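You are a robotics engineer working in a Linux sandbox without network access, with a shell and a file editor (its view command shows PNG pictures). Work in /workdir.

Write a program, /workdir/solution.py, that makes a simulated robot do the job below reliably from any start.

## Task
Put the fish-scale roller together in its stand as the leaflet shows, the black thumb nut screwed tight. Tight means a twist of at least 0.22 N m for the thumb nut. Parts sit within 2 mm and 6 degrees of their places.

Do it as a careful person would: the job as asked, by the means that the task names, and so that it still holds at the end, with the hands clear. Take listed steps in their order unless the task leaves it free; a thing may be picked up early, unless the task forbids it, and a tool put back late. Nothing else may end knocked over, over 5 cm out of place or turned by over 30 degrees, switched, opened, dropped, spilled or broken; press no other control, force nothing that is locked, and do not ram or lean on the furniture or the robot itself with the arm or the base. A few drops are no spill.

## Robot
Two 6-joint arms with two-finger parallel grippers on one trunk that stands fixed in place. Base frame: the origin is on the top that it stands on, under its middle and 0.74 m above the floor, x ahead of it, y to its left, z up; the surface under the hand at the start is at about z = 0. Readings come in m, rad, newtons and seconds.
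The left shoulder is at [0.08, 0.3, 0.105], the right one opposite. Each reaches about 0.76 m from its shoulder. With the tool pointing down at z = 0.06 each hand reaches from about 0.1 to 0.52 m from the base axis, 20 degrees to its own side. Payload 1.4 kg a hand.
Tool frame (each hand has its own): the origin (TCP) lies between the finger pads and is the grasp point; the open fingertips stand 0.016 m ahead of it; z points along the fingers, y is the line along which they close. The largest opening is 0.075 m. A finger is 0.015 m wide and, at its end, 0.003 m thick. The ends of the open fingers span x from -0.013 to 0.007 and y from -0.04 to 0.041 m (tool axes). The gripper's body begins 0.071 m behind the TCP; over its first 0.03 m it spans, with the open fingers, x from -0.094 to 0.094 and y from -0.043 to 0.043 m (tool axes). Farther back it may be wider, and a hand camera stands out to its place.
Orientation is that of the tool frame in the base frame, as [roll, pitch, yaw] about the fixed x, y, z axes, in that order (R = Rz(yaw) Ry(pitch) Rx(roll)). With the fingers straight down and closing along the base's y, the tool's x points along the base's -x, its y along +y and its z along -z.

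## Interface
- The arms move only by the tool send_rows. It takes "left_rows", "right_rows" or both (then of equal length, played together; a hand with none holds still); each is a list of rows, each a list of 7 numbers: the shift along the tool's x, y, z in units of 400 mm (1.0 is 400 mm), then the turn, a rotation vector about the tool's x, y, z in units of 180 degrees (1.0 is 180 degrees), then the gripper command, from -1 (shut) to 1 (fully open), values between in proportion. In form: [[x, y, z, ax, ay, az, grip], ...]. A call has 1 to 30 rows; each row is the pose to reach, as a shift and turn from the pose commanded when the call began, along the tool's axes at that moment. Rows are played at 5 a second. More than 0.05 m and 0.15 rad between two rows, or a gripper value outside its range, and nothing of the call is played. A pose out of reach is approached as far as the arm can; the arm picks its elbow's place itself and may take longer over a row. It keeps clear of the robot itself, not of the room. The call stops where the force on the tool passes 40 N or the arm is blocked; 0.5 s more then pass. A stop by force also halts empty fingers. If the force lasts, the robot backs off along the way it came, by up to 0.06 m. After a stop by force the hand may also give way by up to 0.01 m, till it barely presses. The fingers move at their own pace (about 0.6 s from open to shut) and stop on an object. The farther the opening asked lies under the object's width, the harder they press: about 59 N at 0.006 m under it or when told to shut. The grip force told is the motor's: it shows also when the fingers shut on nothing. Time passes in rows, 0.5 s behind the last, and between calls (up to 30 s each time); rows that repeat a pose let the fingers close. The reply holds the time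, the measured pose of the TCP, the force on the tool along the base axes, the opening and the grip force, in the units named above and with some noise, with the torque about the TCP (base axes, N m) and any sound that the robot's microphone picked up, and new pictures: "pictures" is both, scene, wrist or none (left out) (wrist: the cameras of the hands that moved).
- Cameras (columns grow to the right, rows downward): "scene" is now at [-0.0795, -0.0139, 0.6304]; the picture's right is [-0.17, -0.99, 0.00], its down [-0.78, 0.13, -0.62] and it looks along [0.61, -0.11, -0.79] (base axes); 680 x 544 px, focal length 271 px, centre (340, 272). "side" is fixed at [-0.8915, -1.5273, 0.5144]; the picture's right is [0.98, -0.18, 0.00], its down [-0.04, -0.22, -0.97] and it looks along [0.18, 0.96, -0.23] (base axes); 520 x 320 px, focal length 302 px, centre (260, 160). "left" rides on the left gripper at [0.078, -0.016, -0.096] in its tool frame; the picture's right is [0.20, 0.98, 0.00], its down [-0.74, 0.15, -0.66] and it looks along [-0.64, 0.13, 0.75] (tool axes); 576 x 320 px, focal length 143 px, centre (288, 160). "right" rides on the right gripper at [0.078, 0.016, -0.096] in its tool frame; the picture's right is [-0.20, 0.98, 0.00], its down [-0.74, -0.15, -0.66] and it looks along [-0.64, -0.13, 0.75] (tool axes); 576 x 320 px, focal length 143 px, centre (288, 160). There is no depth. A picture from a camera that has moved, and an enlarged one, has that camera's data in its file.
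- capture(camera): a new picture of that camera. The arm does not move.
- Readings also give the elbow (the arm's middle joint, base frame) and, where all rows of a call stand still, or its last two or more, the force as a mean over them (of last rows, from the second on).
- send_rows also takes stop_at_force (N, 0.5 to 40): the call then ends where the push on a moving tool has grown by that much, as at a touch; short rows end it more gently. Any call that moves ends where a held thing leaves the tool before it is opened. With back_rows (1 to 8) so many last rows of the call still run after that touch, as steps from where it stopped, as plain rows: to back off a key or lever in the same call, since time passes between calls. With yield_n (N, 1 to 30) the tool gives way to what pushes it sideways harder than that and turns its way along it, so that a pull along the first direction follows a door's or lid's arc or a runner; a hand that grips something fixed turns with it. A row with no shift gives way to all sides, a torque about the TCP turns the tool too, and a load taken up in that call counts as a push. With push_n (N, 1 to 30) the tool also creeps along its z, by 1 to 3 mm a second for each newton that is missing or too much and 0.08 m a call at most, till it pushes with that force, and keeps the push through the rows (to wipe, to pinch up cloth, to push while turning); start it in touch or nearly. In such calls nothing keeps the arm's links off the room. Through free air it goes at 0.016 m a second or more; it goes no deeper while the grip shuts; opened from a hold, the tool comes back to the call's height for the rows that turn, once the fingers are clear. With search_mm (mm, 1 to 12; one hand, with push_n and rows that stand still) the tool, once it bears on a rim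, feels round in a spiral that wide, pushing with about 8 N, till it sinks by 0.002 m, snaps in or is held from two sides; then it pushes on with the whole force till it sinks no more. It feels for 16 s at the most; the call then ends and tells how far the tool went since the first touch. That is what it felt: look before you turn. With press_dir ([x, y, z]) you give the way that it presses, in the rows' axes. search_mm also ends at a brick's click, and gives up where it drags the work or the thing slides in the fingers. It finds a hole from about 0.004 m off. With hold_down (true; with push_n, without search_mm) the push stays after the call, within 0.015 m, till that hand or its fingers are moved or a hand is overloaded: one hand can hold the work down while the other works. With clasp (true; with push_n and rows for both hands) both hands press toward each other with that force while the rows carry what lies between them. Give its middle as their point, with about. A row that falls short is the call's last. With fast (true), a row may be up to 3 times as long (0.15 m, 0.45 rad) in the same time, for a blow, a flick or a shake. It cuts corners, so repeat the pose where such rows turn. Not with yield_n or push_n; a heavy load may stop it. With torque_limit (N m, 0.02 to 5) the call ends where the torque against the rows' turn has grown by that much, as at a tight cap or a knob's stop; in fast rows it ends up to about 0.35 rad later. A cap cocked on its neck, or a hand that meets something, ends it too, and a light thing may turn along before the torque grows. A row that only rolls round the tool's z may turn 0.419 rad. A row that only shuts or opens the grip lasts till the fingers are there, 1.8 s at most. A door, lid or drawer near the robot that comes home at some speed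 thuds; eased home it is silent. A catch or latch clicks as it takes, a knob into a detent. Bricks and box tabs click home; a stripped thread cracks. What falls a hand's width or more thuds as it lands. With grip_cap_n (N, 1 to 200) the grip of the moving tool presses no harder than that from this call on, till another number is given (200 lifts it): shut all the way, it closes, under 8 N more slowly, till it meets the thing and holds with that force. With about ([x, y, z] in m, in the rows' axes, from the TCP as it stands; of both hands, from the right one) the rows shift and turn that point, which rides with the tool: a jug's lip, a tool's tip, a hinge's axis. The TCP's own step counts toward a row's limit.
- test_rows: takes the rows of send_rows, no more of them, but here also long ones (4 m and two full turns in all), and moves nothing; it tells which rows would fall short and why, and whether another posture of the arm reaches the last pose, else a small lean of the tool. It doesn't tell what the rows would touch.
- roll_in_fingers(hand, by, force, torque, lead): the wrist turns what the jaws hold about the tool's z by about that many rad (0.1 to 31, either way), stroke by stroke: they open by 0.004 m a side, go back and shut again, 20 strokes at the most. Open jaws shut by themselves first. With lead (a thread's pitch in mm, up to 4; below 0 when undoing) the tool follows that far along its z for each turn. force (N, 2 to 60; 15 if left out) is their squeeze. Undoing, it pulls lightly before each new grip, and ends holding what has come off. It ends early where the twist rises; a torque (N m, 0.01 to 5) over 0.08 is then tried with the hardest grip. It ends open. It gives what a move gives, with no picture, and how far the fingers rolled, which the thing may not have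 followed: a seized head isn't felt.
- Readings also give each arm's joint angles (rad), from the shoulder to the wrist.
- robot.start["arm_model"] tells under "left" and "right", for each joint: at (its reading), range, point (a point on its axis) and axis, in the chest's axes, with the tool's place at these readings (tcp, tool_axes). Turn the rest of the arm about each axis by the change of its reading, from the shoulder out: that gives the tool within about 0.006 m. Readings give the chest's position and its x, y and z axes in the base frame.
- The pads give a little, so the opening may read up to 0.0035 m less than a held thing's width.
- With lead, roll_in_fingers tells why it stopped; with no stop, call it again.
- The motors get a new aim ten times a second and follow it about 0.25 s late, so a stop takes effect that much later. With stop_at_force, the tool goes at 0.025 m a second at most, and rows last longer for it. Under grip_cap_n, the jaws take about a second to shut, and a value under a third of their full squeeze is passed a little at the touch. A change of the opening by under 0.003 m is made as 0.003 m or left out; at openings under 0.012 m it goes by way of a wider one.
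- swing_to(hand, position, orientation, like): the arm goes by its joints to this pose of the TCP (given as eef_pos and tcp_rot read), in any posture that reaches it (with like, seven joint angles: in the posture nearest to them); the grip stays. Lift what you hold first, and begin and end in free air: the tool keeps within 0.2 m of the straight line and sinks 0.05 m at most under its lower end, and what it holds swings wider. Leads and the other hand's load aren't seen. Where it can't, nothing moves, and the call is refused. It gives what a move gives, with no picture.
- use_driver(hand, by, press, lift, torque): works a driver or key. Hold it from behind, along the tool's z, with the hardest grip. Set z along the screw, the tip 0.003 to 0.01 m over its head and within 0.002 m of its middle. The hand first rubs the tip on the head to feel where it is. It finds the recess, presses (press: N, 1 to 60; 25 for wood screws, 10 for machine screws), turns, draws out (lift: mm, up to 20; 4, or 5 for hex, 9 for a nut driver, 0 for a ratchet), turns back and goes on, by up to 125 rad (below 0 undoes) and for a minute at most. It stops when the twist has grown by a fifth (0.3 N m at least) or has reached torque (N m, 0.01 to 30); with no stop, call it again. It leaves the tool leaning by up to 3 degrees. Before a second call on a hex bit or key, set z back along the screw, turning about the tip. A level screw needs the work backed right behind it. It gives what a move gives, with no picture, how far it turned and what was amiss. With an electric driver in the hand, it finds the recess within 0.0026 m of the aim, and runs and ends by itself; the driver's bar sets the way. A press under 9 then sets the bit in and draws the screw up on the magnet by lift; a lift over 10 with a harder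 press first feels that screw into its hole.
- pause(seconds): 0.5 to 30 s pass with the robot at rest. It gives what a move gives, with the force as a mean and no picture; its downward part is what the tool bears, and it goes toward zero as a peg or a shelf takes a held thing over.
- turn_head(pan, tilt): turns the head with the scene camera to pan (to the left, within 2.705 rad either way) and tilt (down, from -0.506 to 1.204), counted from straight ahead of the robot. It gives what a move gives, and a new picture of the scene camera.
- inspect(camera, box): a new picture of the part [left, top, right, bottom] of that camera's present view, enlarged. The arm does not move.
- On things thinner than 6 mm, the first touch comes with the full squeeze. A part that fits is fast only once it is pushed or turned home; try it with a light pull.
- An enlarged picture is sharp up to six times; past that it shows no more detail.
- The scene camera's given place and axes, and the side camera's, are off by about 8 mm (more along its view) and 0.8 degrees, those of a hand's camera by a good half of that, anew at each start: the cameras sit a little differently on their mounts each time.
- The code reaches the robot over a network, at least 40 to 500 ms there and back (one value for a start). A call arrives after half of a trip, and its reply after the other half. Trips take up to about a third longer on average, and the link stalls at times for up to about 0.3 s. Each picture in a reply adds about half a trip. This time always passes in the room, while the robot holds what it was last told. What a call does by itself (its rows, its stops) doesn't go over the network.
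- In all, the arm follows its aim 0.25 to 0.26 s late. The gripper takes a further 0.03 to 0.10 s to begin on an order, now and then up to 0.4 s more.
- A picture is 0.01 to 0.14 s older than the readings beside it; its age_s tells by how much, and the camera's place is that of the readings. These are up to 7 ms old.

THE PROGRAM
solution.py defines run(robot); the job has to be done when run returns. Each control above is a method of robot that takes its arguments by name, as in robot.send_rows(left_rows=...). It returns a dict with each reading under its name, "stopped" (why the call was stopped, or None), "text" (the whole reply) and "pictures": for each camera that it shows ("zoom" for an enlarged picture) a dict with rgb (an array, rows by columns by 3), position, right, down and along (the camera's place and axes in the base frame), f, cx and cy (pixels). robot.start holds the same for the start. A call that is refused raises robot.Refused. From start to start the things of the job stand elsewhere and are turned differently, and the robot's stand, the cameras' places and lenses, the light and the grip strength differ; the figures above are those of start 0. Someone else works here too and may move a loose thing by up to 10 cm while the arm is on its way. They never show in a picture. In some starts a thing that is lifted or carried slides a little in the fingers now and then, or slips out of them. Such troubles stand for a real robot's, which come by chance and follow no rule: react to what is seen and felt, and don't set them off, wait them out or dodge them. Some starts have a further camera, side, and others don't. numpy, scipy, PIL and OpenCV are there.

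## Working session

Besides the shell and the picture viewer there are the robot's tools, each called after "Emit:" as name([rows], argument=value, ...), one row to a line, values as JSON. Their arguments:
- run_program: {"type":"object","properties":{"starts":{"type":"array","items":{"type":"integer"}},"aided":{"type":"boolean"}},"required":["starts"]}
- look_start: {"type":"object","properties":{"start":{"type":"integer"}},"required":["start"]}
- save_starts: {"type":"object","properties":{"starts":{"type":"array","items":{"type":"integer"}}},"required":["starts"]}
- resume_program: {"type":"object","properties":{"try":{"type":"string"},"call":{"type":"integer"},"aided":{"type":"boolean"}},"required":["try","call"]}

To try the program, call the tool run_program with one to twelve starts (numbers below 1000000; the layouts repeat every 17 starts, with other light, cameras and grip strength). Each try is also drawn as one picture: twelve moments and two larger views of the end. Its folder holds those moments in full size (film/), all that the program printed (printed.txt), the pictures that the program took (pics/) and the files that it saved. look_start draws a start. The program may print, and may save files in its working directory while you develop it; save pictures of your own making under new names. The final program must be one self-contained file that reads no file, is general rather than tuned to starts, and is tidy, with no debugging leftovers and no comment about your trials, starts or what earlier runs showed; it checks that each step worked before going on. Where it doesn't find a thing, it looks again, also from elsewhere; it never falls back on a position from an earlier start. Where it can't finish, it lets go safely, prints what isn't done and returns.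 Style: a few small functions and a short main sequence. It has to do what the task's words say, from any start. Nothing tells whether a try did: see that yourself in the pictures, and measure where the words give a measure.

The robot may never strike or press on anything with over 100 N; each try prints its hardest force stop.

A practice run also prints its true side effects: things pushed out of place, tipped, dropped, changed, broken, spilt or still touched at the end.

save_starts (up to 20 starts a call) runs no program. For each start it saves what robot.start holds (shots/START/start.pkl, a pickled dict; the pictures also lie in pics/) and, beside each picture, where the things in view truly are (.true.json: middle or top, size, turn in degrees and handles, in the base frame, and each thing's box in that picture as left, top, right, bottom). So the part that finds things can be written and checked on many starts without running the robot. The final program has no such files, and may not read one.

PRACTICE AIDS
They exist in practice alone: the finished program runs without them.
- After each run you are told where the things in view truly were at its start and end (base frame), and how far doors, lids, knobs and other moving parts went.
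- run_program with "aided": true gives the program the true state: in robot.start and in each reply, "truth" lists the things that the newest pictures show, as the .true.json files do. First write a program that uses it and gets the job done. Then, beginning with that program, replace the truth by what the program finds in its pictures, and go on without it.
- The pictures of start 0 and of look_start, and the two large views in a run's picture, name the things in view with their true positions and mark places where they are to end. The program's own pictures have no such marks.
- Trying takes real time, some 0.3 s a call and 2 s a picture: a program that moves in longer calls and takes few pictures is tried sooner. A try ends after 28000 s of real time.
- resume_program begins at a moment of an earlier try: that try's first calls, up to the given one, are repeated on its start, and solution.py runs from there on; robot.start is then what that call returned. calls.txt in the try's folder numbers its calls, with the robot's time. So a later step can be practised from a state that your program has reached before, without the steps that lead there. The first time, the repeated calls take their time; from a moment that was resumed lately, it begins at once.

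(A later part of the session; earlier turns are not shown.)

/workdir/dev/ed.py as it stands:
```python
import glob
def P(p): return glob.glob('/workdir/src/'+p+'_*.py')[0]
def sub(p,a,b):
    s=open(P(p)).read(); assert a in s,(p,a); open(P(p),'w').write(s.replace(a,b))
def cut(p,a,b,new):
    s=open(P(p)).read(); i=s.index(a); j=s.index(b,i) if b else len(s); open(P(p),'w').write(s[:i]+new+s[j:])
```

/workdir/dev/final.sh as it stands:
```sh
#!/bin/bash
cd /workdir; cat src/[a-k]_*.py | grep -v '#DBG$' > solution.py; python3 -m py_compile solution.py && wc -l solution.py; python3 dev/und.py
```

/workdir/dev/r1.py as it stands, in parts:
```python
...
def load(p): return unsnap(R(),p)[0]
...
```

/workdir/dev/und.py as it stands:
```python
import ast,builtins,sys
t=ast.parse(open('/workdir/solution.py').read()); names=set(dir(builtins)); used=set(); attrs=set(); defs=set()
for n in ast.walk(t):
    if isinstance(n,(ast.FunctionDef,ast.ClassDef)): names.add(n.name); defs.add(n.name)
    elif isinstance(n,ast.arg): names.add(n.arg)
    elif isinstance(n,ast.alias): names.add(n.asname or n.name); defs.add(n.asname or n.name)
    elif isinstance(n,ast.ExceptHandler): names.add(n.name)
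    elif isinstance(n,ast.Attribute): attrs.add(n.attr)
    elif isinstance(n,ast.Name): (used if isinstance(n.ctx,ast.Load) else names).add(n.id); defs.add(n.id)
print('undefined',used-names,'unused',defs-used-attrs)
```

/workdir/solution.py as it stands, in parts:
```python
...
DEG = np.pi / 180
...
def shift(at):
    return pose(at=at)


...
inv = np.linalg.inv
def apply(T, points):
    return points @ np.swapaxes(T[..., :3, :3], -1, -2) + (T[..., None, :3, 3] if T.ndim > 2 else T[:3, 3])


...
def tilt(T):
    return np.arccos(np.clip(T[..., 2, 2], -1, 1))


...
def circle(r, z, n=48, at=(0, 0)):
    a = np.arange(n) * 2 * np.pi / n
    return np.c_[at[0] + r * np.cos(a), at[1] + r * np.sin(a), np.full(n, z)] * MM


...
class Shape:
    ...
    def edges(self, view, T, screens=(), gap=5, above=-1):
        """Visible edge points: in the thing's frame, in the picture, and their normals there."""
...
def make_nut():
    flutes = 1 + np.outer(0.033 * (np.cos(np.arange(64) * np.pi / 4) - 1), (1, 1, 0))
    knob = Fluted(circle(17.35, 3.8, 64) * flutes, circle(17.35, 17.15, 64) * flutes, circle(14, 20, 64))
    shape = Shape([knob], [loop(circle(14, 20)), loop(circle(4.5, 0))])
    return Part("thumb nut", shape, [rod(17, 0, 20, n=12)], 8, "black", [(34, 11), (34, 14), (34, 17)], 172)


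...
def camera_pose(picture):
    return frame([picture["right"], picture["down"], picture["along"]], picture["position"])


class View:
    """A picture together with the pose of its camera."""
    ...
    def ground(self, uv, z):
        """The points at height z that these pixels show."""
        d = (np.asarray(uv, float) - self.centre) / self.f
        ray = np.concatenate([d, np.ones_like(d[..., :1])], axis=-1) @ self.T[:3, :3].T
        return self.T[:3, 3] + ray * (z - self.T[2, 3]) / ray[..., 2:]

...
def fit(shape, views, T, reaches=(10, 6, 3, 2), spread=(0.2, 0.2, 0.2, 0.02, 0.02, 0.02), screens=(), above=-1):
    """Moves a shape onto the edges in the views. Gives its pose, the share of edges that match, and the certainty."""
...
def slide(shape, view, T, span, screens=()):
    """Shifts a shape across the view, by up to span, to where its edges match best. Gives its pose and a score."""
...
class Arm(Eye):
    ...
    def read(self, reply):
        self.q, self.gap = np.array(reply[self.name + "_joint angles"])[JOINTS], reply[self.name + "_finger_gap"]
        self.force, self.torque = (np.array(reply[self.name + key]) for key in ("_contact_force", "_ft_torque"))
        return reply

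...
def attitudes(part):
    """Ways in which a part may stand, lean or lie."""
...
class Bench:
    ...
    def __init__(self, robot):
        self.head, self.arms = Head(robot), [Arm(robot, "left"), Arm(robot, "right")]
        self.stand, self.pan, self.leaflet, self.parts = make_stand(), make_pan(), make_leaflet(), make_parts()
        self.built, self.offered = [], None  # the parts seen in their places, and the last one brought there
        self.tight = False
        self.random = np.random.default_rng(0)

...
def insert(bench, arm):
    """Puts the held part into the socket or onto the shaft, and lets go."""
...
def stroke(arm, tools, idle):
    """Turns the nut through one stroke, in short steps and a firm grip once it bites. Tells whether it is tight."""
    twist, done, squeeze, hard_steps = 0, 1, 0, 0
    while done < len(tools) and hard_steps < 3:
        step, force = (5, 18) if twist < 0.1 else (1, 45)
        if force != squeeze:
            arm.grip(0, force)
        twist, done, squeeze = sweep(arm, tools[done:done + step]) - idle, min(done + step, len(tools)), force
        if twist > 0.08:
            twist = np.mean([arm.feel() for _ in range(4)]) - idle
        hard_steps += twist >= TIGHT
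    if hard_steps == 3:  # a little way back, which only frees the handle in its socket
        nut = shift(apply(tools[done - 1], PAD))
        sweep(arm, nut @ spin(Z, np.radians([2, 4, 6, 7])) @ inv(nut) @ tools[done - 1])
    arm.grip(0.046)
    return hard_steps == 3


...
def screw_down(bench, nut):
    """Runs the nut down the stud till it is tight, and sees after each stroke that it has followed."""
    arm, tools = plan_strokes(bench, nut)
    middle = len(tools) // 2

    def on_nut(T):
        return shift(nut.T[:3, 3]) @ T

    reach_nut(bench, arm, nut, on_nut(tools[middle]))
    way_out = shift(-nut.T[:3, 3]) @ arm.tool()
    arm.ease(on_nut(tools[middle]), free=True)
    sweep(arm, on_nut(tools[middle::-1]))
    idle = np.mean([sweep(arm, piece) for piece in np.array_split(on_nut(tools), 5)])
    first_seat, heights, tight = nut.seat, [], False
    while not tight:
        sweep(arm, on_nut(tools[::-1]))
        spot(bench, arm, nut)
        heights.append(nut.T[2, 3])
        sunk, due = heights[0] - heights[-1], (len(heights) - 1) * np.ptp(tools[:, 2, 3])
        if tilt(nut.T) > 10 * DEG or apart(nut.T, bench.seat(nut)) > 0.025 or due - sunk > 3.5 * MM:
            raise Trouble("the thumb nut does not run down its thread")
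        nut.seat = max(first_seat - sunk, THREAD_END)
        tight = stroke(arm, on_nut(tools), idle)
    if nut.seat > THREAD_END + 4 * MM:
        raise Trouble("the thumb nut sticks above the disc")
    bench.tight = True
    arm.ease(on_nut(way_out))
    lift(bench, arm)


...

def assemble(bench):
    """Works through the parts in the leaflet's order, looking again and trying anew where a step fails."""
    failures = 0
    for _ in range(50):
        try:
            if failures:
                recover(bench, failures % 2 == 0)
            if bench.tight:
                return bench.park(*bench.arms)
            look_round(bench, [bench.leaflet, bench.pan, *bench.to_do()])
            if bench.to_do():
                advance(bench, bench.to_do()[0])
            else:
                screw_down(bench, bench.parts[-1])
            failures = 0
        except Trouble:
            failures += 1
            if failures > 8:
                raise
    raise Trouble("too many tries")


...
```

```bash
cd /workdir/dev; grep -n "tight" ../src/*.py | cut -c1-170; cat > e_.py <<'EOF'
from ed import *
sub('f','        self.tight = False\n','        self.tightness = 0.0  # the twist that the thumb nut has been given; zero while it is loose\n')
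sub('j','Turns the nut through one stroke, in short steps and a firm grip once it bites. Tells whether it is tight.',
 'Turns the nut through one stroke, in short, firm steps once it bites. Gives the twist if it is tight, else 0.')
sub('j','    return hard_steps == 3\n','    return twist if hard_steps == 3 else 0.0\n')
sub('j','first_seat, heights, tight = nut.seat, [], False\n    while not tight:','first_seat, heights, twist = nut.seat, [], 0.0\n    while not twist:')
sub('j','        tight = stroke(','        twist = stroke(')
sub('j','bench.tight = True','bench.tightness = twist')
s=open(P('k')).read().replace('bench.tight','bench.tightness'); open(P('k'),'w').write(s)
sub('k','''        assemble(bench)
    except''','''        assemble(bench)
        print(f"The roller is together, its thumb nut tightened with about {bench.tightness:.2f} N m.")
    except''')
EOF
python3 e_.py && cd .. && dev/final.sh && awk 'length>120 {print FNR": "length": "$0}' solution.py; grep -n "tight" solution.py | cut -c1-170; sed -n '/^def stroke/,/^def reach_nut/p' solution.py
```

```text
../src/a_geometry.py:1:"""Puts the fish-scale roller together in its stand and screws the thumb nut tight.
../src/f_bench.py:17:        self.tight = False
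../src/j_screw.py:42:    """Turns the nut through one stroke, in short steps and a firm grip once it bites. Tells whether it is tight."""
../src/j_screw.py:71:    """Runs the nut down the stud till it is tight, and sees after each stroke that it has followed."""
../src/j_screw.py:83:    first_seat, heights, tight = nut.seat, [], False
../src/j_screw.py:84:    while not tight:
../src/j_screw.py:93:        tight = stroke(arm, on_nut(tools), idle)
../src/j_screw.py:96:    bench.tight = True
../src/k_main.py:40:    if not bench.to_do() and not bench.tight:
../src/k_main.py:66:            if bench.tight:
../src/k_main.py:94:        undone += ["the thumb nut is not tight"] * (not bench.tight)
1523 solution.py
undefined set() unused {'run', '_'}
1:"""Puts the fish-scale roller together in its stand and screws the thumb nut tight.
744:        self.tightness = 0.0  # the twist that the thumb nut has been given; zero while it is loose
1373:    """Turns the nut through one stroke, in short, firm steps once it bites. Gives the twist if it is tight, else 0."""
1401:    """Runs the nut down the stud till it is tight, and sees after each stroke that it has followed."""
1425:    bench.tightness = twist
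1468:    if not bench.to_do() and not bench.tightness:
1494:            if bench.tightness:
1516:        print(f"The roller is together, its thumb nut tightened with about {bench.tightness:.2f} N m.")
1522:        undone += ["the thumb nut is not tight"] * (not bench.tightness)
def stroke(arm, tools, idle):
    """Turns the nut through one stroke, in short, firm steps once it bites. Gives the twist if it is tight, else 0."""
    twist, done, squeeze, hard_steps = 0, 1, 0, 0
    while done < len(tools) and hard_steps < 3:
        step, force = (5, 18) if twist < 0.1 else (1, 45)
        if force != squeeze:
            arm.grip(0, force)
        twist, done, squeeze = sweep(arm, tools[done:done + step]) - idle, min(done + step, len(tools)), force
        if twist > 0.08:
            twist = np.mean([arm.feel() for _ in range(4)]) - idle
        hard_steps += twist >= TIGHT
    if hard_steps == 3:  # a little way back, which only frees the handle in its socket
        nut = shift(apply(tools[done - 1], PAD))
        sweep(arm, nut @ spin(Z, np.radians([2, 4, 6, 7])) @ inv(nut) @ tools[done - 1])
    arm.grip(0.046)
    return twist if hard_steps == 3 else 0.0


def reach_nut(bench, arm, nut, tool):
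```

Emit:
run_program(starts=[204,205,206,207,208,209,210,211,212,213,214,215], aided=false)

```text
start 204: the program ran to its end; ended at 1981 s after 1196 calls; force stops 0; side effects: none; picture: runs/041_start204/film.png
truly, at the start (base frame, m): roller stand middle [0.311, 0.22, 0.023], turned -114.0 degrees; roller handle middle [0.484, -0.083, 0.086], turned -97.0 degrees; stitch disc middle [0.35, -0.19, 0.022], turned -95.0 degrees; narrow spacer middle [0.295, -0.08, 0.023], turned -95.0 degrees; scale drum middle [0.207, -0.1, 0.021], turned 101.0 degrees; wide spacer middle [0.173, -0.02, 0.016], turned -167.0 degrees; stitch disc middle [0.36, -0.085, 0.022], turned -95.0 degrees; thumb nut middle [0.216, -0.232, 0.019], turned 117.0 degrees; roller pan middle [0.334, -0.143, 0.016], turned -95.0 degrees; leaflet middle [0.651, 0.102, 0.133], turned -83.0 degrees; sprinkles jar middle [0.301, -0.608, 0.035], turned -93.0 degrees
truly, at the end (base frame, m): roller stand middle [0.311, 0.22, 0.023], turned -114.0 degrees; roller handle middle [0.311, 0.22, 0.094], turned -25.0 degrees; stitch disc middle [0.311, 0.22, 0.101], turned -123.0 degrees; scale drum middle [0.311, 0.22, 0.128], turned 176.0 degrees; wide spacer middle [0.311, 0.22, 0.149], turned -48.0 degrees; stitch disc middle [0.311, 0.22, 0.161], turned -71.0 degrees; thumb nut middle [0.311, 0.22, 0.175], turned -12.0 degrees; sprinkles jar middle [0.301, -0.608, 0.035], turned -93.0 degrees
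The roller is together, its thumb nut tightened with about 0.43 N m.

start 205: the program ran to its end; ended at 1567 s after 1111 calls; force stops 0; side effects: none; picture: runs/041_start205/film.png
truly, at the start (base frame, m): roller stand middle [0.148, 0.059, 0.023], turned -76.0 degrees; roller handle middle [0.504, -0.048, 0.086], turned 19.0 degrees; stitch disc middle [0.439, -0.174, 0.022], turned -59.0 degrees; narrow spacer middle [0.33, -0.117, 0.023], turned -59.0 degrees; scale drum middle [0.184, -0.141, 0.013], turned 140.0 degrees; wide spacer middle [0.307, -0.328, 0.016], turned 132.0 degrees; stitch disc middle [0.386, -0.084, 0.022], turned -59.0 degrees; thumb nut middle [0.244, -0.327, 0.01], turned 10.0 degrees; leaflet middle [0.475, 0.32, 0.133], turned -59.0 degrees; roller pan middle [0.399, -0.146, 0.016], turned -59.0 degrees; sprinkles jar middle [0.568, -0.604, 0.035], turned -64.0 degrees
truly, at the end (base frame, m): roller stand middle [0.148, 0.059, 0.023], turned -76.0 degrees; roller handle middle [0.147, 0.059, 0.094], turned 13.0 degrees; stitch disc middle [0.147, 0.059, 0.161], turned -58.0 degrees; scale drum middle [0.147, 0.059, 0.128], turned -143.0 degrees; wide spacer middle [0.147, 0.059, 0.149], turned -42.0 degrees; stitch disc middle [0.147, 0.059, 0.101], turned -40.0 degrees; thumb nut middle [0.147, 0.059, 0.175], turned 164.0 degrees; leaflet middle [0.475, 0.32, 0.133], turned -59.0 degrees; sprinkles jar middle [0.568, -0.604, 0.035], turned -64.0 degrees
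The roller is together, its thumb nut tightened with about 0.42 N m.

start 206: the program ran to its end; ended at 1615 s after 1062 calls; force stops 0; side effects: none; picture: runs/041_start206/film.png
truly, at the start (base frame, m): roller stand middle [0.223, 0.208, 0.023], turned 0.0 degrees; roller handle middle [0.542, -0.137, 0.017], turned 1.0 degrees; stitch disc middle [0.348, -0.202, 0.022], turned -89.0 degrees; narrow spacer middle [0.282, -0.098, 0.023], turned -89.0 degrees; scale drum middle [0.148, -0.214, 0.02], turned -71.0 degrees; wide spacer middle [0.133, -0.146, 0.008], turned 171.0 degrees; stitch disc middle [0.347, -0.097, 0.022], turned -89.0 degrees; thumb nut middle [0.114, -0.074, 0.01], turned 81.0 degrees; roller pan middle [0.327, -0.157, 0.016], turned -89.0 degrees; leaflet middle [0.621, 0.152, 0.133], turned -87.0 degrees; sprinkles jar middle [0.243, -0.638, 0.035], turned -94.0 degrees
truly, at the end (base frame, m): roller stand middle [0.223, 0.208, 0.023], turned 0.0 degrees; roller handle middle [0.223, 0.208, 0.094], turned 180.0 degrees; stitch disc middle [0.223, 0.208, 0.101], turned -91.0 degrees; scale drum middle [0.223, 0.208, 0.128], turned 68.0 degrees; wide spacer middle [0.223, 0.208, 0.149], turned -95.0 degrees; stitch disc middle [0.223, 0.208, 0.161], turned -47.0 degrees; thumb nut middle [0.223, 0.208, 0.175], turned 166.0 degrees; sprinkles jar middle [0.243, -0.638, 0.035], turned -94.0 degrees; roller pan middle [0.327, -0.157, 0.016], turned -89.0 degrees
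The roller is together, its thumb nut tightened with about 0.41 N m.

start 207: the program ran to its end; ended at 1798 s after 1130 calls; force stops 0; side effects: none; picture: runs/041_start207/film.png
truly, at the start (base frame, m): roller stand middle [0.221, 0.172, 0.023], turned -23.0 degrees; roller handle middle [0.566, 0.039, 0.016], turned 13.0 degrees; stitch disc middle [0.388, -0.12, 0.022], turned -77.0 degrees; narrow spacer middle [0.301, -0.032, 0.023], turned -77.0 degrees; scale drum middle [0.24, -0.245, 0.02], turned -5.0 degrees; wide spacer middle [0.293, -0.2, 0.02], turned 100.0 degrees; stitch disc middle [0.364, -0.017, 0.022], turned -77.0 degrees; thumb nut middle [0.131, -0.034, 0.01], turned -49.0 degrees; leaflet middle [0.58, 0.273, 0.133], turned -79.0 degrees; roller pan middle [0.358, -0.08, 0.016], turned -77.0 degrees; sprinkles jar middle [0.379, -0.568, 0.035], turned -82.0 degrees; garnish pan middle [0.482, -0.062, -0.247], turned -77.0 degrees
truly, at the end (base frame, m): roller stand middle [0.221, 0.172, 0.023], turned -23.0 degrees; roller handle middle [0.221, 0.171, 0.094], turned -24.0 degrees; stitch disc middle [0.221, 0.171, 0.101], turned -119.0 degrees; scale drum middle [0.221, 0.171, 0.128], turned 131.0 degrees; wide spacer middle [0.221, 0.171, 0.149], turned 63.0 degrees; stitch disc middle [0.221, 0.171, 0.161], turned -102.0 degrees; thumb nut middle [0.221, 0.171, 0.175], turned 40.0 degrees; sprinkles jar middle [0.379, -0.568, 0.035], turned -82.0 degrees
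The roller is together, its thumb nut tightened with about 0.44 N m.

start 208: the program ran to its end; ended at 1599 s after 1084 calls; force stops 0; side effects: none; picture: runs/041_start208/film.png
truly, at the start (base frame, m): roller stand middle [0.221, 0.152, 0.023], turned 113.0 degrees; roller handle middle [0.463, 0.019, 0.09], turned 47.0 degrees; stitch disc middle [0.365, -0.124, 0.022], turned -89.0 degrees; narrow spacer middle [0.298, -0.02, 0.023], turned -89.0 degrees; scale drum middle [0.233, -0.095, 0.026], turned 52.0 degrees; wide spacer middle [0.165, -0.117, 0.008], turned 128.0 degrees; stitch disc middle [0.363, -0.019, 0.022], turned -89.0 degrees; thumb nut middle [0.197, -0.217, 0.01], turned 50.0 degrees; roller pan middle [0.344, -0.08, 0.016], turned -89.0 degrees; leaflet middle [0.626, 0.145, 0.133], turned -78.0 degrees; sprinkles jar middle [0.331, -0.574, 0.035], turned -88.0 degrees
truly, at the end (base frame, m): roller stand middle [0.221, 0.152, 0.023], turned 113.0 degrees; roller handle middle [0.221, 0.152, 0.094], turned 113.0 degrees; stitch disc middle [0.221, 0.152, 0.101], turned -110.0 degrees; scale drum middle [0.221, 0.152, 0.128], turned 3.0 degrees; wide spacer middle [0.221, 0.152, 0.149], turned -132.0 degrees; stitch disc middle [0.221, 0.152, 0.161], turned -131.0 degrees; thumb nut middle [0.221, 0.152, 0.175], turned 19.0 degrees; sprinkles jar middle [0.331, -0.574, 0.035], turned -88.0 degrees
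The roller is together, its thumb nut tightened with about 0.43 N m.

start 209: the program ran to its end; ended at 1699 s after 1032 calls; force stops 0; side effects: none; picture: runs/041_start209/film.png
truly, at the start (base frame, m): roller stand middle [0.219, 0.135, 0.023], turned -97.0 degrees; roller handle middle [0.421, -0.1, 0.09], turned -124.0 degrees; stitch disc middle [0.346, -0.235, 0.022], turned -96.0 degrees; narrow spacer middle [0.292, -0.124, 0.023], turned -96.0 degrees; scale drum middle [0.141, -0.068, 0.013], turned -143.0 degrees; wide spacer middle [0.128, -0.166, 0.008], turned -53.0 degrees; stitch disc middle [0.357, -0.13, 0.022], turned -96.0 degrees; thumb nut middle [0.187, -0.187, 0.019], turned 56.0 degrees; roller pan middle [0.331, -0.188, 0.016], turned -96.0 degrees; leaflet middle [0.654, 0.135, 0.133], turned -102.0 degrees; garnish pan middle [0.454, -0.211, -0.247], turned -96.0 degrees; pond cake middle [0.488, 0.107, -0.221], turned -96.0 degrees; sprinkles jar middle [0.19, -0.656, 0.035], turned -101.0 degrees
truly, at the end (base frame, m): roller stand middle [0.219, 0.135, 0.023], turned -97.0 degrees; roller handle middle [0.219, 0.135, 0.094], turned -99.0 degrees; stitch disc middle [0.218, 0.135, 0.101], turned -104.0 degrees; scale drum middle [0.218, 0.135, 0.128], turned -28.0 degrees; wide spacer middle [0.219, 0.135, 0.149], turned -126.0 degrees; stitch disc middle [0.219, 0.135, 0.161], turned -97.0 degrees; thumb nut middle [0.219, 0.135, 0.175], turned 105.0 degrees; sprinkles jar middle [0.19, -0.656, 0.035], turned -101.0 degrees; roller pan middle [0.331, -0.187, 0.016], turned -96.0 degrees
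The roller is together, its thumb nut tightened with about 0.42 N m.

start 210: the program ran to its end; ended at 1520 s after 1045 calls; force stops 0; side effects: none; picture: runs/041_start210/film.png
truly, at the start (base frame, m): roller stand middle [0.263, 0.157, 0.023], turned 11.0 degrees; roller handle middle [0.392, -0.167, 0.09], turned 62.0 degrees; stitch disc middle [0.332, -0.166, 0.022], turned -83.0 degrees; narrow spacer middle [0.254, -0.071, 0.023], turned -83.0 degrees; scale drum middle [0.139, -0.184, 0.022], turned 73.0 degrees; wide spacer middle [0.127, -0.093, 0.015], turned -122.0 degrees; stitch disc middle [0.318, -0.062, 0.022], turned -83.0 degrees; thumb nut middle [0.22, -0.22, 0.018], turned 64.0 degrees; roller pan middle [0.306, -0.124, 0.016], turned -83.0 degrees; leaflet middle [0.601, 0.12, 0.133], turned -84.0 degrees; sprinkles jar middle [0.295, -0.635, 0.035], turned -91.0 degrees
truly, at the end (base frame, m): roller stand middle [0.263, 0.157, 0.023], turned 11.0 degrees; roller handle middle [0.263, 0.156, 0.094], turned 100.0 degrees; stitch disc middle [0.263, 0.156, 0.101], turned -83.0 degrees; narrow spacer middle [0.263, 0.156, 0.11], turned -98.0 degrees; scale drum middle [0.263, 0.156, 0.128], turned 151.0 degrees; wide spacer middle [0.263, 0.156, 0.149], turned 137.0 degrees; stitch disc middle [0.263, 0.156, 0.161], turned -64.0 degrees; thumb nut middle [0.263, 0.156, 0.175], turned 107.0 degrees; sprinkles jar middle [0.295, -0.635, 0.035], turned -91.0 degrees; roller pan middle [0.306, -0.124, 0.016], turned -82.0 degrees
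The roller is together, its thumb nut tightened with about 0.41 N m.

start 211: the program ran to its end; ended at 2722 s after 1695 calls; force stops 0; side effects: none; picture: runs/041_start211/film.png
truly, at the start (base frame, m): roller stand middle [0.223, 0.312, 0.023], turned -105.0 degrees; roller handle middle [0.553, -0.165, 0.016], turned -87.0 degrees; stitch disc middle [0.349, -0.136, 0.022], turned -90.0 degrees; narrow spacer middle [0.284, -0.031, 0.023], turned -90.0 degrees; scale drum middle [0.267, -0.14, 0.021], turned -111.0 degrees; wide spacer middle [0.129, -0.084, 0.008], turned -107.0 degrees; stitch disc middle [0.349, -0.031, 0.022], turned -90.0 degrees; thumb nut middle [0.272, -0.221, 0.014], turned 138.0 degrees; leaflet middle [0.607, 0.191, 0.133], turned -88.0 degrees; roller pan middle [0.329, -0.091, 0.016], turned -90.0 degrees; sprinkles jar middle [0.24, -0.571, 0.035], turned -95.0 degrees
truly, at the end (base frame, m): roller stand middle [0.223, 0.312, 0.023], turned -105.0 degrees; roller handle middle [0.224, 0.312, 0.094], turned -105.0 degrees; stitch disc middle [0.224, 0.311, 0.161], turned -34.0 degrees; scale drum middle [0.224, 0.312, 0.128], turned -65.0 degrees; wide spacer middle [0.224, 0.312, 0.149], turned 68.0 degrees; stitch disc middle [0.223, 0.312, 0.101], turned -16.0 degrees; thumb nut middle [0.272, -0.221, 0.014], turned 138.0 degrees; sprinkles jar middle [0.24, -0.571, 0.035], turned -95.0 degrees
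Stopped, as the thumb nut is not where it was: the thumb nut is not in its place, the thumb nut is not tight

start 212: the program ran to its end; ended at 1498 s after 1064 calls; force stops 0; side effects: none; picture: runs/041_start212/film.png
truly, at the start (base frame, m): roller stand middle [0.334, 0.237, 0.023], turned -152.0 degrees; roller handle middle [0.548, -0.076, 0.055], turned -99.0 degrees; stitch disc middle [0.365, -0.174, 0.022], turned -95.0 degrees; narrow spacer middle [0.309, -0.064, 0.023], turned -95.0 degrees; scale drum middle [0.189, -0.132, 0.027], turned 174.0 degrees; wide spacer middle [0.239, -0.223, 0.019], turned -151.0 degrees; stitch disc middle [0.374, -0.069, 0.022], turned -95.0 degrees; thumb nut middle [0.123, -0.094, 0.01], turned -64.0 degrees; roller pan middle [0.349, -0.127, 0.016], turned -95.0 degrees; sprinkles jar middle [0.194, -0.564, 0.035], turned -103.0 degrees; leaflet middle [0.685, 0.059, 0.133], turned -98.0 degrees
truly, at the end (base frame, m): roller stand middle [0.334, 0.237, 0.023], turned -152.0 degrees; roller handle middle [0.334, 0.237, 0.094], turned -63.0 degrees; stitch disc middle [0.334, 0.237, 0.161], turned -70.0 degrees; narrow spacer middle [0.334, 0.237, 0.11], turned -101.0 degrees; scale drum middle [0.334, 0.237, 0.128], turned -120.0 degrees; wide spacer middle [0.334, 0.237, 0.149], turned -171.0 degrees; stitch disc middle [0.334, 0.237, 0.101], turned 11.0 degrees; thumb nut middle [0.334, 0.237, 0.175], turned -10.0 degrees; sprinkles jar middle [0.194, -0.564, 0.035], turned -103.0 degrees
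The roller is together, its thumb nut tightened with about 0.40 N m.

start 213: the program ran to its end; ended at 1943 s after 1075 calls; force stops 0; side effects: none; picture: runs/041_start213/film.png
truly, at the start (base frame, m): roller stand middle [0.332, 0.243, 0.023], turned 180.0 degrees; roller handle middle [0.449, -0.015, 0.086], turned 134.0 degrees; stitch disc middle [0.298, -0.121, 0.022], turned -104.0 degrees; narrow spacer middle [0.261, -0.003, 0.023], turned -104.0 degrees; scale drum middle [0.232, -0.067, 0.021], turned 50.0 degrees; wide spacer middle [0.151, -0.116, 0.016], turned 143.0 degrees; stitch disc middle [0.324, -0.019, 0.022], turned -104.0 degrees; thumb nut middle [0.219, -0.153, 0.019], turned 173.0 degrees; roller pan middle [0.29, -0.072, 0.016], turned -104.0 degrees; leaflet middle [0.658, 0.105, 0.133], turned -96.0 degrees; sprinkles jar middle [0.157, -0.563, 0.035], turned -105.0 degrees; garnish pan middle [0.452, -0.139, -0.247], turned -100.0 degrees
truly, at the end (base frame, m): roller stand middle [0.332, 0.243, 0.023], turned 179.0 degrees; roller handle middle [0.332, 0.243, 0.094], turned 179.0 degrees; stitch disc middle [0.332, 0.243, 0.161], turned -102.0 degrees; scale drum middle [0.332, 0.243, 0.128], turned 45.0 degrees; wide spacer middle [0.332, 0.243, 0.149], turned -71.0 degrees; stitch disc middle [0.332, 0.243, 0.101], turned 1.0 degrees; thumb nut middle [0.332, 0.243, 0.175], turned -128.0 degrees; sprinkles jar middle [0.157, -0.563, 0.035], turned -105.0 degrees
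The roller is together, its thumb nut tightened with about 0.43 N m.

start 214: the program ran to its end; ended at 1558 s after 1010 calls; force stops 0; side effects: none; picture: runs/041_start214/film.png
truly, at the start (base frame, m): roller stand middle [0.193, 0.142, 0.023], turned -158.0 degrees; roller handle middle [0.46, -0.087, 0.086], turned -84.0 degrees; stitch disc middle [0.321, -0.157, 0.022], turned -102.0 degrees; narrow spacer middle [0.278, -0.041, 0.023], turned -102.0 degrees; scale drum middle [0.232, -0.152, 0.021], turned 119.0 degrees; wide spacer middle [0.118, -0.036, 0.008], turned 1.0 degrees; stitch disc middle [0.342, -0.054, 0.022], turned -102.0 degrees; thumb nut middle [0.094, -0.118, 0.01], turned 55.0 degrees; roller pan middle [0.31, -0.109, 0.016], turned -102.0 degrees; leaflet middle [0.656, 0.178, 0.133], turned -101.0 degrees; sprinkles jar middle [0.125, -0.561, 0.035], turned -107.0 degrees; garnish pan middle [0.43, -0.144, -0.247], turned -102.0 degrees
truly, at the end (base frame, m): roller stand middle [0.193, 0.142, 0.023], turned -158.0 degrees; roller handle middle [0.193, 0.141, 0.094], turned -70.0 degrees; stitch disc middle [0.193, 0.142, 0.161], turned -95.0 degrees; scale drum middle [0.193, 0.142, 0.128], turned 83.0 degrees; wide spacer middle [0.193, 0.142, 0.149], turned -82.0 degrees; stitch disc middle [0.193, 0.142, 0.101], turned -88.0 degrees; thumb nut middle [0.193, 0.141, 0.175], turned 86.0 degrees; sprinkles jar middle [0.125, -0.561, 0.035], turned -107.0 degrees; roller pan middle [0.31, -0.109, 0.016], turned -102.0 degrees
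The roller is together, its thumb nut tightened with about 0.42 N m.

start 215: the program ran to its end; ended at 1647 s after 1089 calls; force stops 0; side effects: none; picture: runs/041_start215/film.png
truly, at the start (base frame, m): roller stand middle [0.282, 0.282, 0.023], turned -125.0 degrees; roller handle middle [0.269, -0.155, 0.09], turned -101.0 degrees; stitch disc middle [0.333, -0.154, 0.022], turned -99.0 degrees; narrow spacer middle [0.285, -0.04, 0.023], turned -99.0 degrees; scale drum middle [0.143, -0.033, 0.013], turned 68.0 degrees; wide spacer middle [0.141, -0.202, 0.017], turned 143.0 degrees; stitch disc middle [0.349, -0.05, 0.022], turned -99.0 degrees; thumb nut middle [0.182, -0.116, 0.018], turned -3.0 degrees; roller pan middle [0.32, -0.106, 0.016], turned -99.0 degrees; leaflet middle [0.664, 0.11, 0.133], turned -98.0 degrees; sprinkles jar middle [0.155, -0.566, 0.035], turned -104.0 degrees; garnish pan middle [0.442, -0.136, -0.247], turned -99.0 degrees
truly, at the end (base frame, m): roller stand middle [0.282, 0.282, 0.023], turned -125.0 degrees; roller handle middle [0.282, 0.282, 0.094], turned -125.0 degrees; stitch disc middle [0.282, 0.281, 0.161], turned -51.0 degrees; scale drum middle [0.282, 0.282, 0.128], turned -122.0 degrees; wide spacer middle [0.282, 0.281, 0.149], turned 53.0 degrees; stitch disc middle [0.282, 0.282, 0.101], turned 42.0 degrees; thumb nut middle [0.282, 0.282, 0.175], turned -17.0 degrees; sprinkles jar middle [0.155, -0.566, 0.035], turned -104.0 degrees
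The roller is together, its thumb nut tightened with about 0.45 N m.
```

View /workdir/runs/041_start211/film.png

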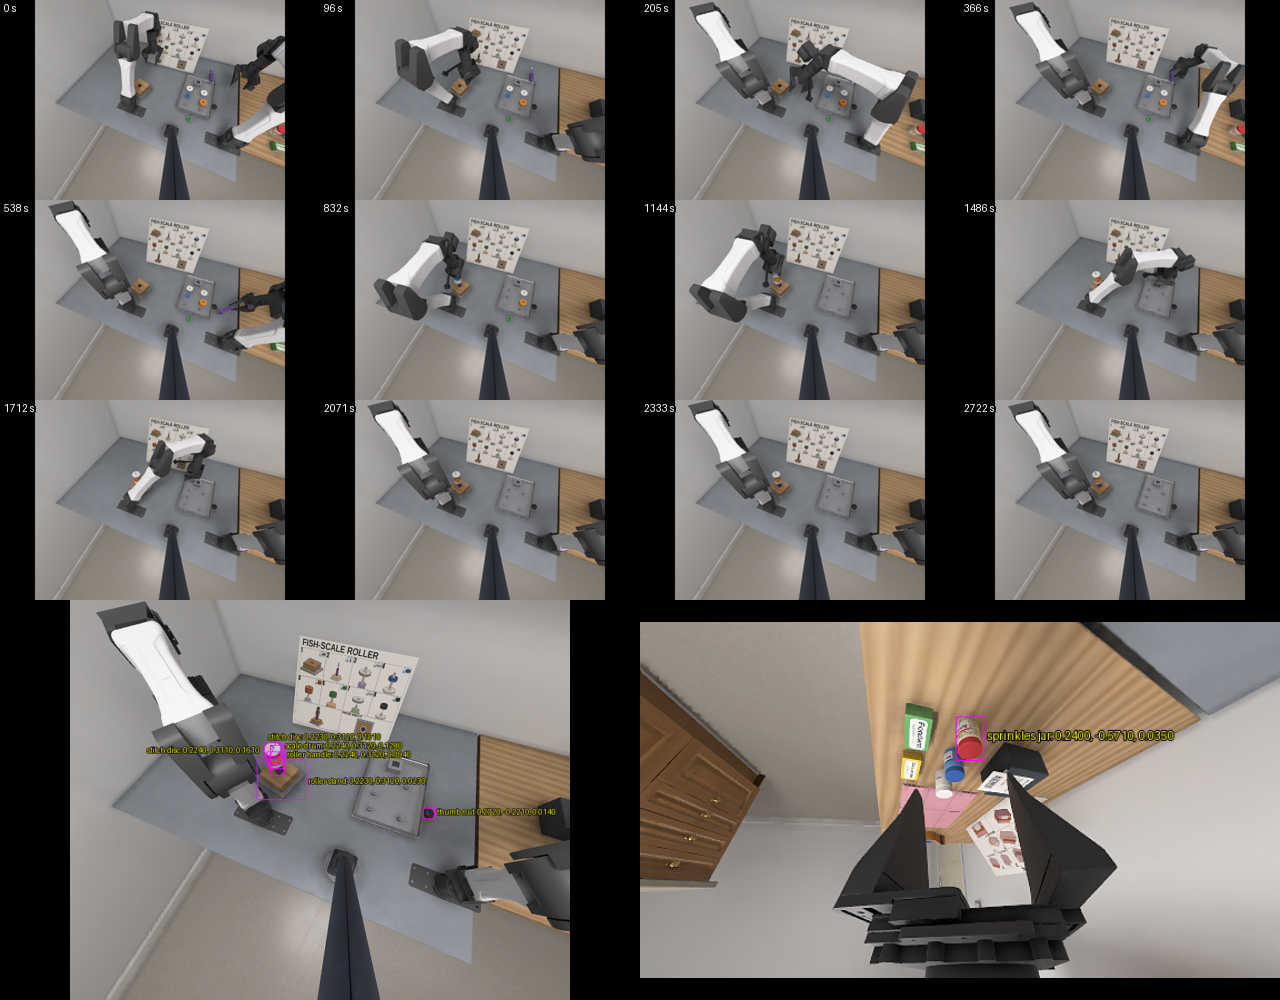

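```bash
cd /workdir; cp solution.py solution_041.py.bak; cp -r src src_041; ls runs/041_start211; ls runs/041_start211/pics | grep png | wc -l; ls runs/041_start211/pics | grep png | tail -330 | tr '\n' ' ' | sed 's/.png//g' | cut -c1-4000; tail -5 runs/041_start211/calls.txt | cut -c1-200; ls dev
```

```text
calls.txt
film
film.png
pics
printed.txt
solution.py
852
182_zoom 183_zoom 184_zoom 185_zoom 186_zoom 187_zoom 189_zoom 192_zoom 195_zoom 202_zoom 205_zoom 208_zoom 214_zoom 231_zoom 232_zoom 234_zoom 235_zoom 236_scene 237_zoom 238_zoom 239_zoom 240_zoom 241_zoom 242_zoom 243_zoom 244_zoom 245_zoom 247_zoom 248_zoom 249_zoom 250_zoom 251_zoom 257_left 258_zoom 259_zoom 260_zoom 261_zoom 262_zoom 263_zoom 265_zoom 266_zoom 279_zoom 282_zoom 285_zoom 288_zoom 296_zoom 304_zoom 305_zoom 306_zoom 309_zoom 310_zoom 311_zoom 315_zoom 316_zoom 317_zoom 320_zoom 321_zoom 322_zoom 325_zoom 326_zoom 327_zoom 339_zoom 346_zoom 353_zoom 354_zoom 356_zoom 357_zoom 358_zoom 359_zoom 360_zoom 361_zoom 362_zoom 370_zoom 373_zoom 376_zoom 382_zoom 388_zoom 389_zoom 392_zoom 393_zoom 396_zoom 397_zoom 417_zoom 425_zoom 430_zoom 431_zoom 432_zoom 433_zoom 434_zoom 435_zoom 436_zoom 437_zoom 445_zoom 448_zoom 452_zoom 457_zoom 463_zoom 464_zoom 467_zoom 468_zoom 476_zoom 481_zoom 486_zoom 487_zoom 488_zoom 489_zoom 490_zoom 491_zoom 492_zoom 500_zoom 503_zoom 507_zoom 510_zoom 517_zoom 523_zoom 524_zoom 527_zoom 528_zoom 532_zoom 533_zoom 540_zoom 545_zoom 550_zoom 551_zoom 552_zoom 553_zoom 554_zoom 555_zoom 564_zoom 567_zoom 570_zoom 573_zoom 578_zoom 586_zoom 587_zoom 591_zoom 592_zoom 599_zoom 604_zoom 609_zoom 610_zoom 611_zoom 612_zoom 613_zoom 621_zoom 625_zoom 628_zoom 631_zoom 638_zoom 644_zoom 645_zoom 648_zoom 649_zoom 652_zoom 653_zoom 659_zoom 664_zoom 669_zoom 670_zoom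 671_zoom 672_zoom 678_zoom 684_zoom 685_right 686_zoom 688_zoom 689_zoom 690_zoom 691_zoom 692_zoom 693_zoom 694_zoom 695_zoom 696_zoom 697_zoom 698_zoom 713_zoom 714_zoom 715_zoom 716_scene 717_zoom 723_zoom 729_zoom 730_right 731_zoom 732_zoom 733_zoom 734_zoom 735_zoom 736_zoom 737_zoom 738_zoom 739_zoom 740_zoom 756_zoom 757_zoom 758_zoom 759_scene 760_zoom 761_zoom 762_zoom 763_zoom 764_zoom 765_zoom 766_zoom 767_zoom 768_zoom 769_zoom 775_left 776_zoom 777_zoom 778_zoom 779_zoom 780_zoom 781_zoom 782_zoom 783_zoom 784_zoom 785_zoom 799_zoom 800_right 801_zoom 802_zoom 803_zoom 804_zoom 805_zoom 806_zoom 807_zoom 808_zoom 809_zoom 810_zoom 812_zoom 813_zoom 830_zoom 831_zoom 832_zoom 833_scene 834_zoom 835_zoom 836_zoom 837_zoom 838_zoom 839_zoom 840_zoom 841_zoom 842_zoom 843_zoom 849_left 850_zoom 851_zoom 852_zoom 853_zoom 854_zoom 855_zoom 856_zoom 857_zoom 858_zoom 859_zoom 873_zoom 880_zoom 883_zoom 886_zoom 887_left 888_zoom 889_zoom 890_zoom 891_zoom 892_zoom 893_zoom 894_zoom 895_zoom 896_zoom 897_zoom 914_zoom 915_zoom 916_zoom 917_scene 918_zoom 919_zoom 920_zoom 921_zoom 922_zoom 923_zoom 924_zoom 925_zoom 926_zoom 927_zoom 933_left 934_zoom 935_zoom 936_zoom 937_zoom 938_zoom 939_zoom 940_zoom 941_zoom 942_zoom 946_left 947_zoom 948_zoom 949_zoom 950_zoom 951_zoom 952_zoom 953_zoom 954_zoom 955_zoom 959_left 960_zoom 961_zoom 962_zoom 963_zoom 964_zoom 965_zoom 966_zoom 967_zoom 968_zoom 972_left 973_zoom 974_zoom 975_zoom 976_zoom 977_zoom 978_zoom 979_zoom 980_zoom 981_zoom 982_zoom 995_zoom 998_zoom 
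1691 2715.4 s send_rows
1692 2715.8 s test_rows
1693 2719.0 s send_rows
1694 2721.3 s pause
1695 2722.3 s swing_to
all.sh
arm0.py
base1.py
c1.py
c2.py
c3.py
c4.py
c5.py
c6.py
dbg.py
dbg.txt
e1.py
e10.py
e11.py
e2.py
e3.py
e4.py
e40.py
e41.py
e42.py
e43.py
e5.py
e6.py
e7.py
e8.py
e9.py
e_.py
ed.py
final.sh
fit_003_start0.pkl
fit_004_start12.pkl
fit_004_start16.pkl
fit_004_start3.pkl
fit_004_start8.pkl
g1.py
g2.py
g3.py
geo.py
h1.py
h2.py
h3.py
h4.py
j1.py
j2.py
k1.py
kin.py
l10.py
l9.py
lay0.pkl
lay1.pkl
lay10.pkl
lay11.pkl
lay12.pkl
lay13.pkl
lay14.pkl
lay15.pkl
lay16.pkl
lay2.pkl
lay3.pkl
lay4.pkl
lay5.pkl
lay6.pkl
lay7.pkl
lay8.pkl
lay9.pkl
lib.py
m
mk.sh
n1.py
n2.py
n3.py
n4.py
n5.py
n6.py
n7.py
n8.py
n9.py
o1
o2
p1.py
p2.py
p3.py
p4.py
p5.py
quad.py
r1.py
r2.py
r3.py
r4.py
r5.py
s1.py
sum.py
t1.py
t2.py
t3.py
t4.py
t5.py
t6.py
t7.py
t8.py
und.py
v.py
vis.py
```

```bash
cd /workdir; cat > /tmp/mont.py <<'EOF'
import sys,glob,cv2,numpy as np
d=sys.argv[1]; out=sys.argv[2]; ims=[]
for n in sys.argv[3:]:
    for f in glob.glob(f'{d}/pics/{int(n):03d}_*.png'):
        im=cv2.imread(f); s=min(320/im.shape[1],240/im.shape[0]); im=cv2.resize(im,None,fx=s,fy=s,interpolation=cv2.INTER_AREA)
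        c=np.zeros((240,320,3),np.uint8); c[:im.shape[0],:im.shape[1]]=im; cv2.putText(c,n,(3,16),0,0.6,(0,255,255),2); ims.append(c)
while len(ims)%4: ims.append(np.zeros((240,320,3),np.uint8))
cv2.imwrite(out,np.vstack([np.hstack(ims[i:i+4]) for i in range(0,len(ims),4)]))
EOF
python3 /tmp/mont.py runs/041_start211 /tmp/m211.png 672 678 684 685 686 715 716 717 723 729 730 731 758 759 760 761
```

```text
(no output)
```

View /tmp/m211.png

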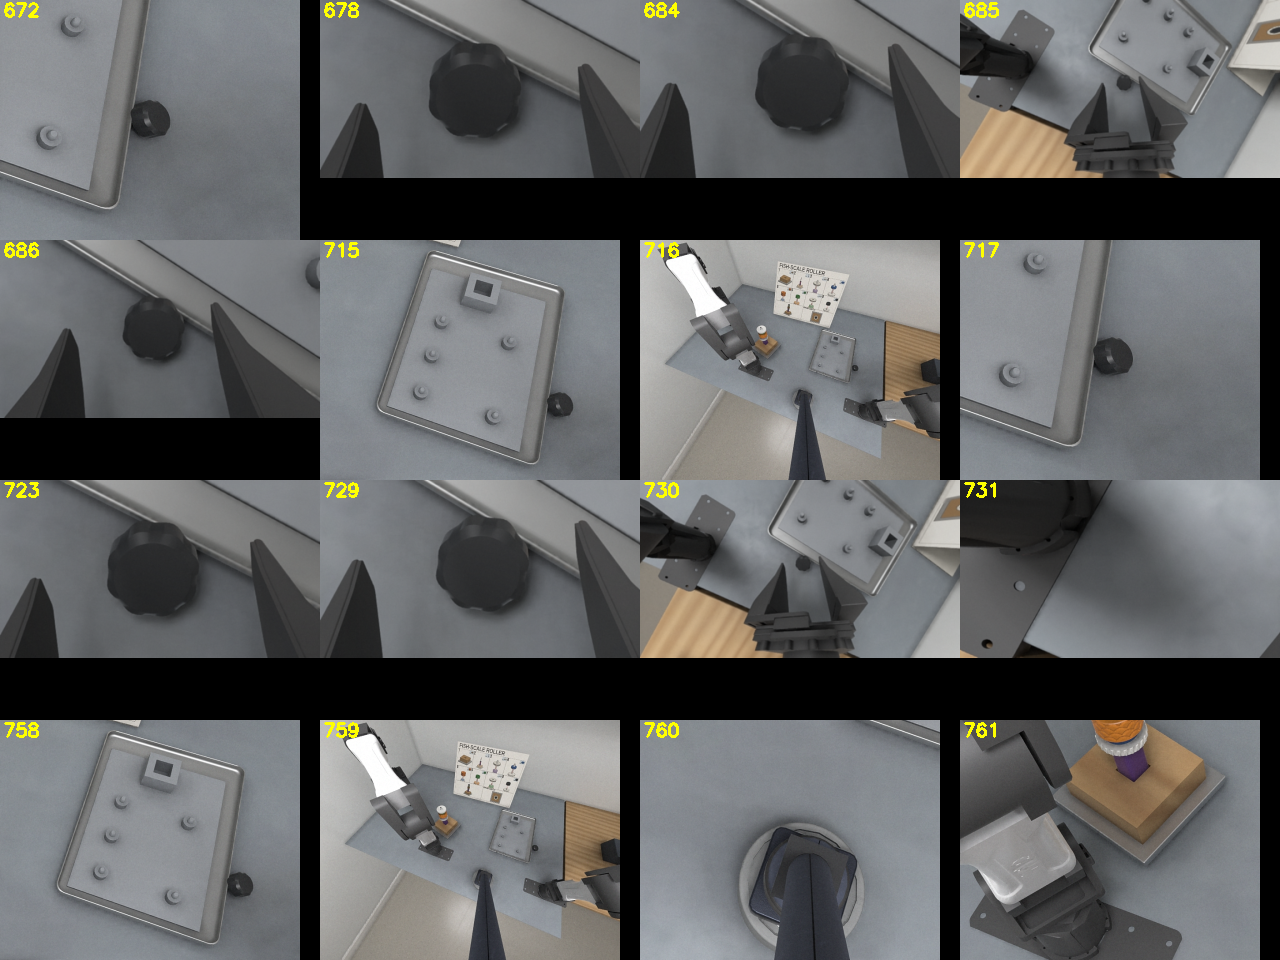

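```bash
cd /workdir; cat runs/041_start211/pics/684_zoom.json; cat dev/mk.sh; cat > /tmp/q1.py <<'EOF'
import sys,json; sys.path.insert(0,'/workdir')
from solution import *
from PIL import Image
np.set_printoptions(precision=3,suppress=True,linewidth=200)
d='/workdir/runs/041_start211/pics/'
def pic(n):
    p=json.load(open(d+n+'.json')); p['rgb']=np.array(Image.open(d+n+'.png').convert('RGB')); return p
nut=make_nut(); ims=[]
for n in ['672_zoom','678_zoom','684_zoom','717_zoom','723_zoom','729_zoom']:
    p=pic(n); C=camera_pose(p); at=np.array([0.272,-0.221,0.014]); dep=apply(inv(C),at)[2]
    v=View(p,C,None,dep)
    dark=(cv2.GaussianBlur(v.rgb.mean(2),(0,0),0.012*v.f/dep)); h,w=dark.shape
    sub=dark[h//4:3*h//4,w//3:2*w//3]; y,x=np.unravel_index(sub.argmin(),sub.shape); px=np.array([x+w//3,y+h//4])
    at=v.ground(px,0.014)
    res=[]
    for A in attitudes(nut)[:21]:
        T=slide(nut.shape,v,shift(at)@A@shift(-nut.middle),0.012)[0]
        T,m,_=fit(nut.shape,[v],T,(12,8,5,3,2,2),(0.3,0.3,0.3,0.015,0.015,0.015))
        res.append((m,T))
    res.sort(key=lambda r:-r[0])
    print(n,v.size,round(dep,3))
    for m,T in res[:21:3]: print('  ',round(m,2),apply(T,nut.middle),T[:3,2],round(tilt(T)/DEG))
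    im=(v.rgb**0.6*255).astype(np.uint8)[...,::-1].copy(); k=3
    im=cv2.resize(im,None,fx=k,fy=k,interpolation=cv2.INTER_CUBIC)
    for u in nut.shape.edges(v,res[0][1])[1]: cv2.circle(im,((u+0.5)*k).astype(int),1,(0,255,255),-1)
    c=((px+0.5)*k).astype(int); im=np.pad(im,((250,250),(250,250),(0,0))); ims.append(im[c[1]+30:c[1]+470,c[0]+30:c[0]+470])
cv2.imwrite('/tmp/q1.png',np.vstack([np.hstack(ims[:3]),np.hstack(ims[3:])]))
EOF
python3 /tmp/q1.py
```

```text
{"position": [0.2644, -0.2398, 0.2097], "right": [0.8698, 0.4899, 0.0572], "down": [0.4908, -0.8713, -0.0009], "along": [0.0494, 0.0288, -0.9984], "f": 856.1, "cx": 246.0, "cy": 217.0, "age_s": 0.038}#!/bin/bash
# usage: mk.sh [experiment.py]  -> debug build of solution.py
cd /workdir; cat src/a_*.py dev/dbg.py src/[b-z]_*.py ${1:+dev/$1} > solution.py; python3 -m py_compile solution.py && wc -l solution.py
672_zoom [680 544] 0.649
   0.87 [ 0.274 -0.219  0.019] [ 0.012 -0.403  0.915] 24
   0.56 [ 0.273 -0.217  0.02 ] [-0.129 -0.247  0.96 ] 16
   0.5 [ 0.275 -0.219  0.017] [-0.133 -0.224  0.966] 15
   0.48 [ 0.277 -0.221  0.014] [0.092 0.368 0.925] 22
   0.45 [ 0.275 -0.219  0.017] [ 0.014 -0.147  0.989] 9
   0.44 [ 0.276 -0.219  0.016] [ 0.252 -0.091  0.964] 16
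   0.4 [ 0.274 -0.218  0.019] [ 0.225 -0.105  0.969] 14
678_zoom [432 240] 0.194
   0.4 [ 0.273 -0.216  0.03 ] [-0.152  0.429  0.89 ] 27
   0.29 [ 0.274 -0.218  0.02 ] [-0.286 -0.238  0.928] 22
   0.26 [ 0.279 -0.219  0.011] [-0.009  0.07   0.998] 4
   0.25 [ 0.278 -0.218  0.02 ] [-0.212 -0.038  0.977] 12
   0.24 [ 0.276 -0.217  0.025] [ 0.032 -0.306  0.951] 18
   0.22 [ 0.279 -0.219  0.015] [0.197 0.107 0.975] 13
   0.21 [ 0.279 -0.219  0.015] [ 0.066 -0.416  0.907] 25
684_zoom [432 240] 0.196
   0.43 [ 0.275 -0.218  0.032] [-0.179  0.381  0.907] 25
   0.33 [ 0.274 -0.216  0.026] [-0.199  0.425  0.883] 28
   0.26 [ 0.279 -0.219  0.017] [ 0.097 -0.009  0.995] 6
   0.24 [ 0.28  -0.219  0.012] [0.449 0.045 0.892] 27
   0.23 [ 0.28  -0.219  0.017] [0.396 0.017 0.918] 23
   0.21 [ 0.28  -0.219  0.014] [0.01  0.051 0.999] 3
   0.2 [ 0.279 -0.218  0.018] [-0.118 -0.318  0.941] 20
717_zoom [680 544] 0.649
   0.86 [ 0.274 -0.218  0.02 ] [ 0.015 -0.403  0.915] 24
   0.56 [ 0.273 -0.217  0.02 ] [-0.125 -0.244  0.962] 16
   0.51 [ 0.276 -0.22   0.014] [-0.203 -0.373  0.906] 25
   0.46 [ 0.274 -0.218  0.018] [-0.018 -0.101  0.995] 6
   0.46 [ 0.278 -0.221  0.013] [0.081 0.406 0.91 ] 24
   0.43 [ 0.277 -0.22   0.015] [0.058 0.368 0.928] 22
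   0.4 [ 0.277 -0.22   0.016] [ 0.249 -0.092  0.964] 15
723_zoom [432 240] 0.193
   0.43 [ 0.273 -0.217  0.03 ] [-0.174  0.444  0.879] 28
   0.38 [ 0.273 -0.217  0.029] [-0.169  0.479  0.861] 31
   0.29 [ 0.275 -0.218  0.02 ] [-0.299 -0.226  0.927] 22
   0.27 [ 0.276 -0.218  0.022] [-0.148 -0.291  0.945] 19
   0.26 [ 0.279 -0.22   0.01 ] [0.026 0.072 0.997] 4
   0.24 [ 0.278 -0.219  0.014] [-0.27  -0.091  0.958] 17
   0.23 [ 0.279 -0.219  0.014] [-0.238 -0.065  0.969] 14
729_zoom [450 250] 0.197
   0.4 [ 0.274 -0.218  0.032] [-0.128  0.404  0.906] 25
   0.31 [ 0.274 -0.218  0.02 ] [-0.542 -0.119  0.832] 34
   0.29 [ 0.274 -0.218  0.02 ] [-0.536 -0.114  0.836] 33
   0.26 [ 0.28  -0.219  0.012] [ 0.128 -0.363  0.923] 23
   0.22 [ 0.279 -0.219  0.015] [-0.181 -0.255  0.95 ] 18
   0.22 [ 0.278 -0.219  0.026] [0.145 0.03  0.989] 9
   0.21 [ 0.28  -0.221  0.016] [0.005 0.103 0.995] 6
```

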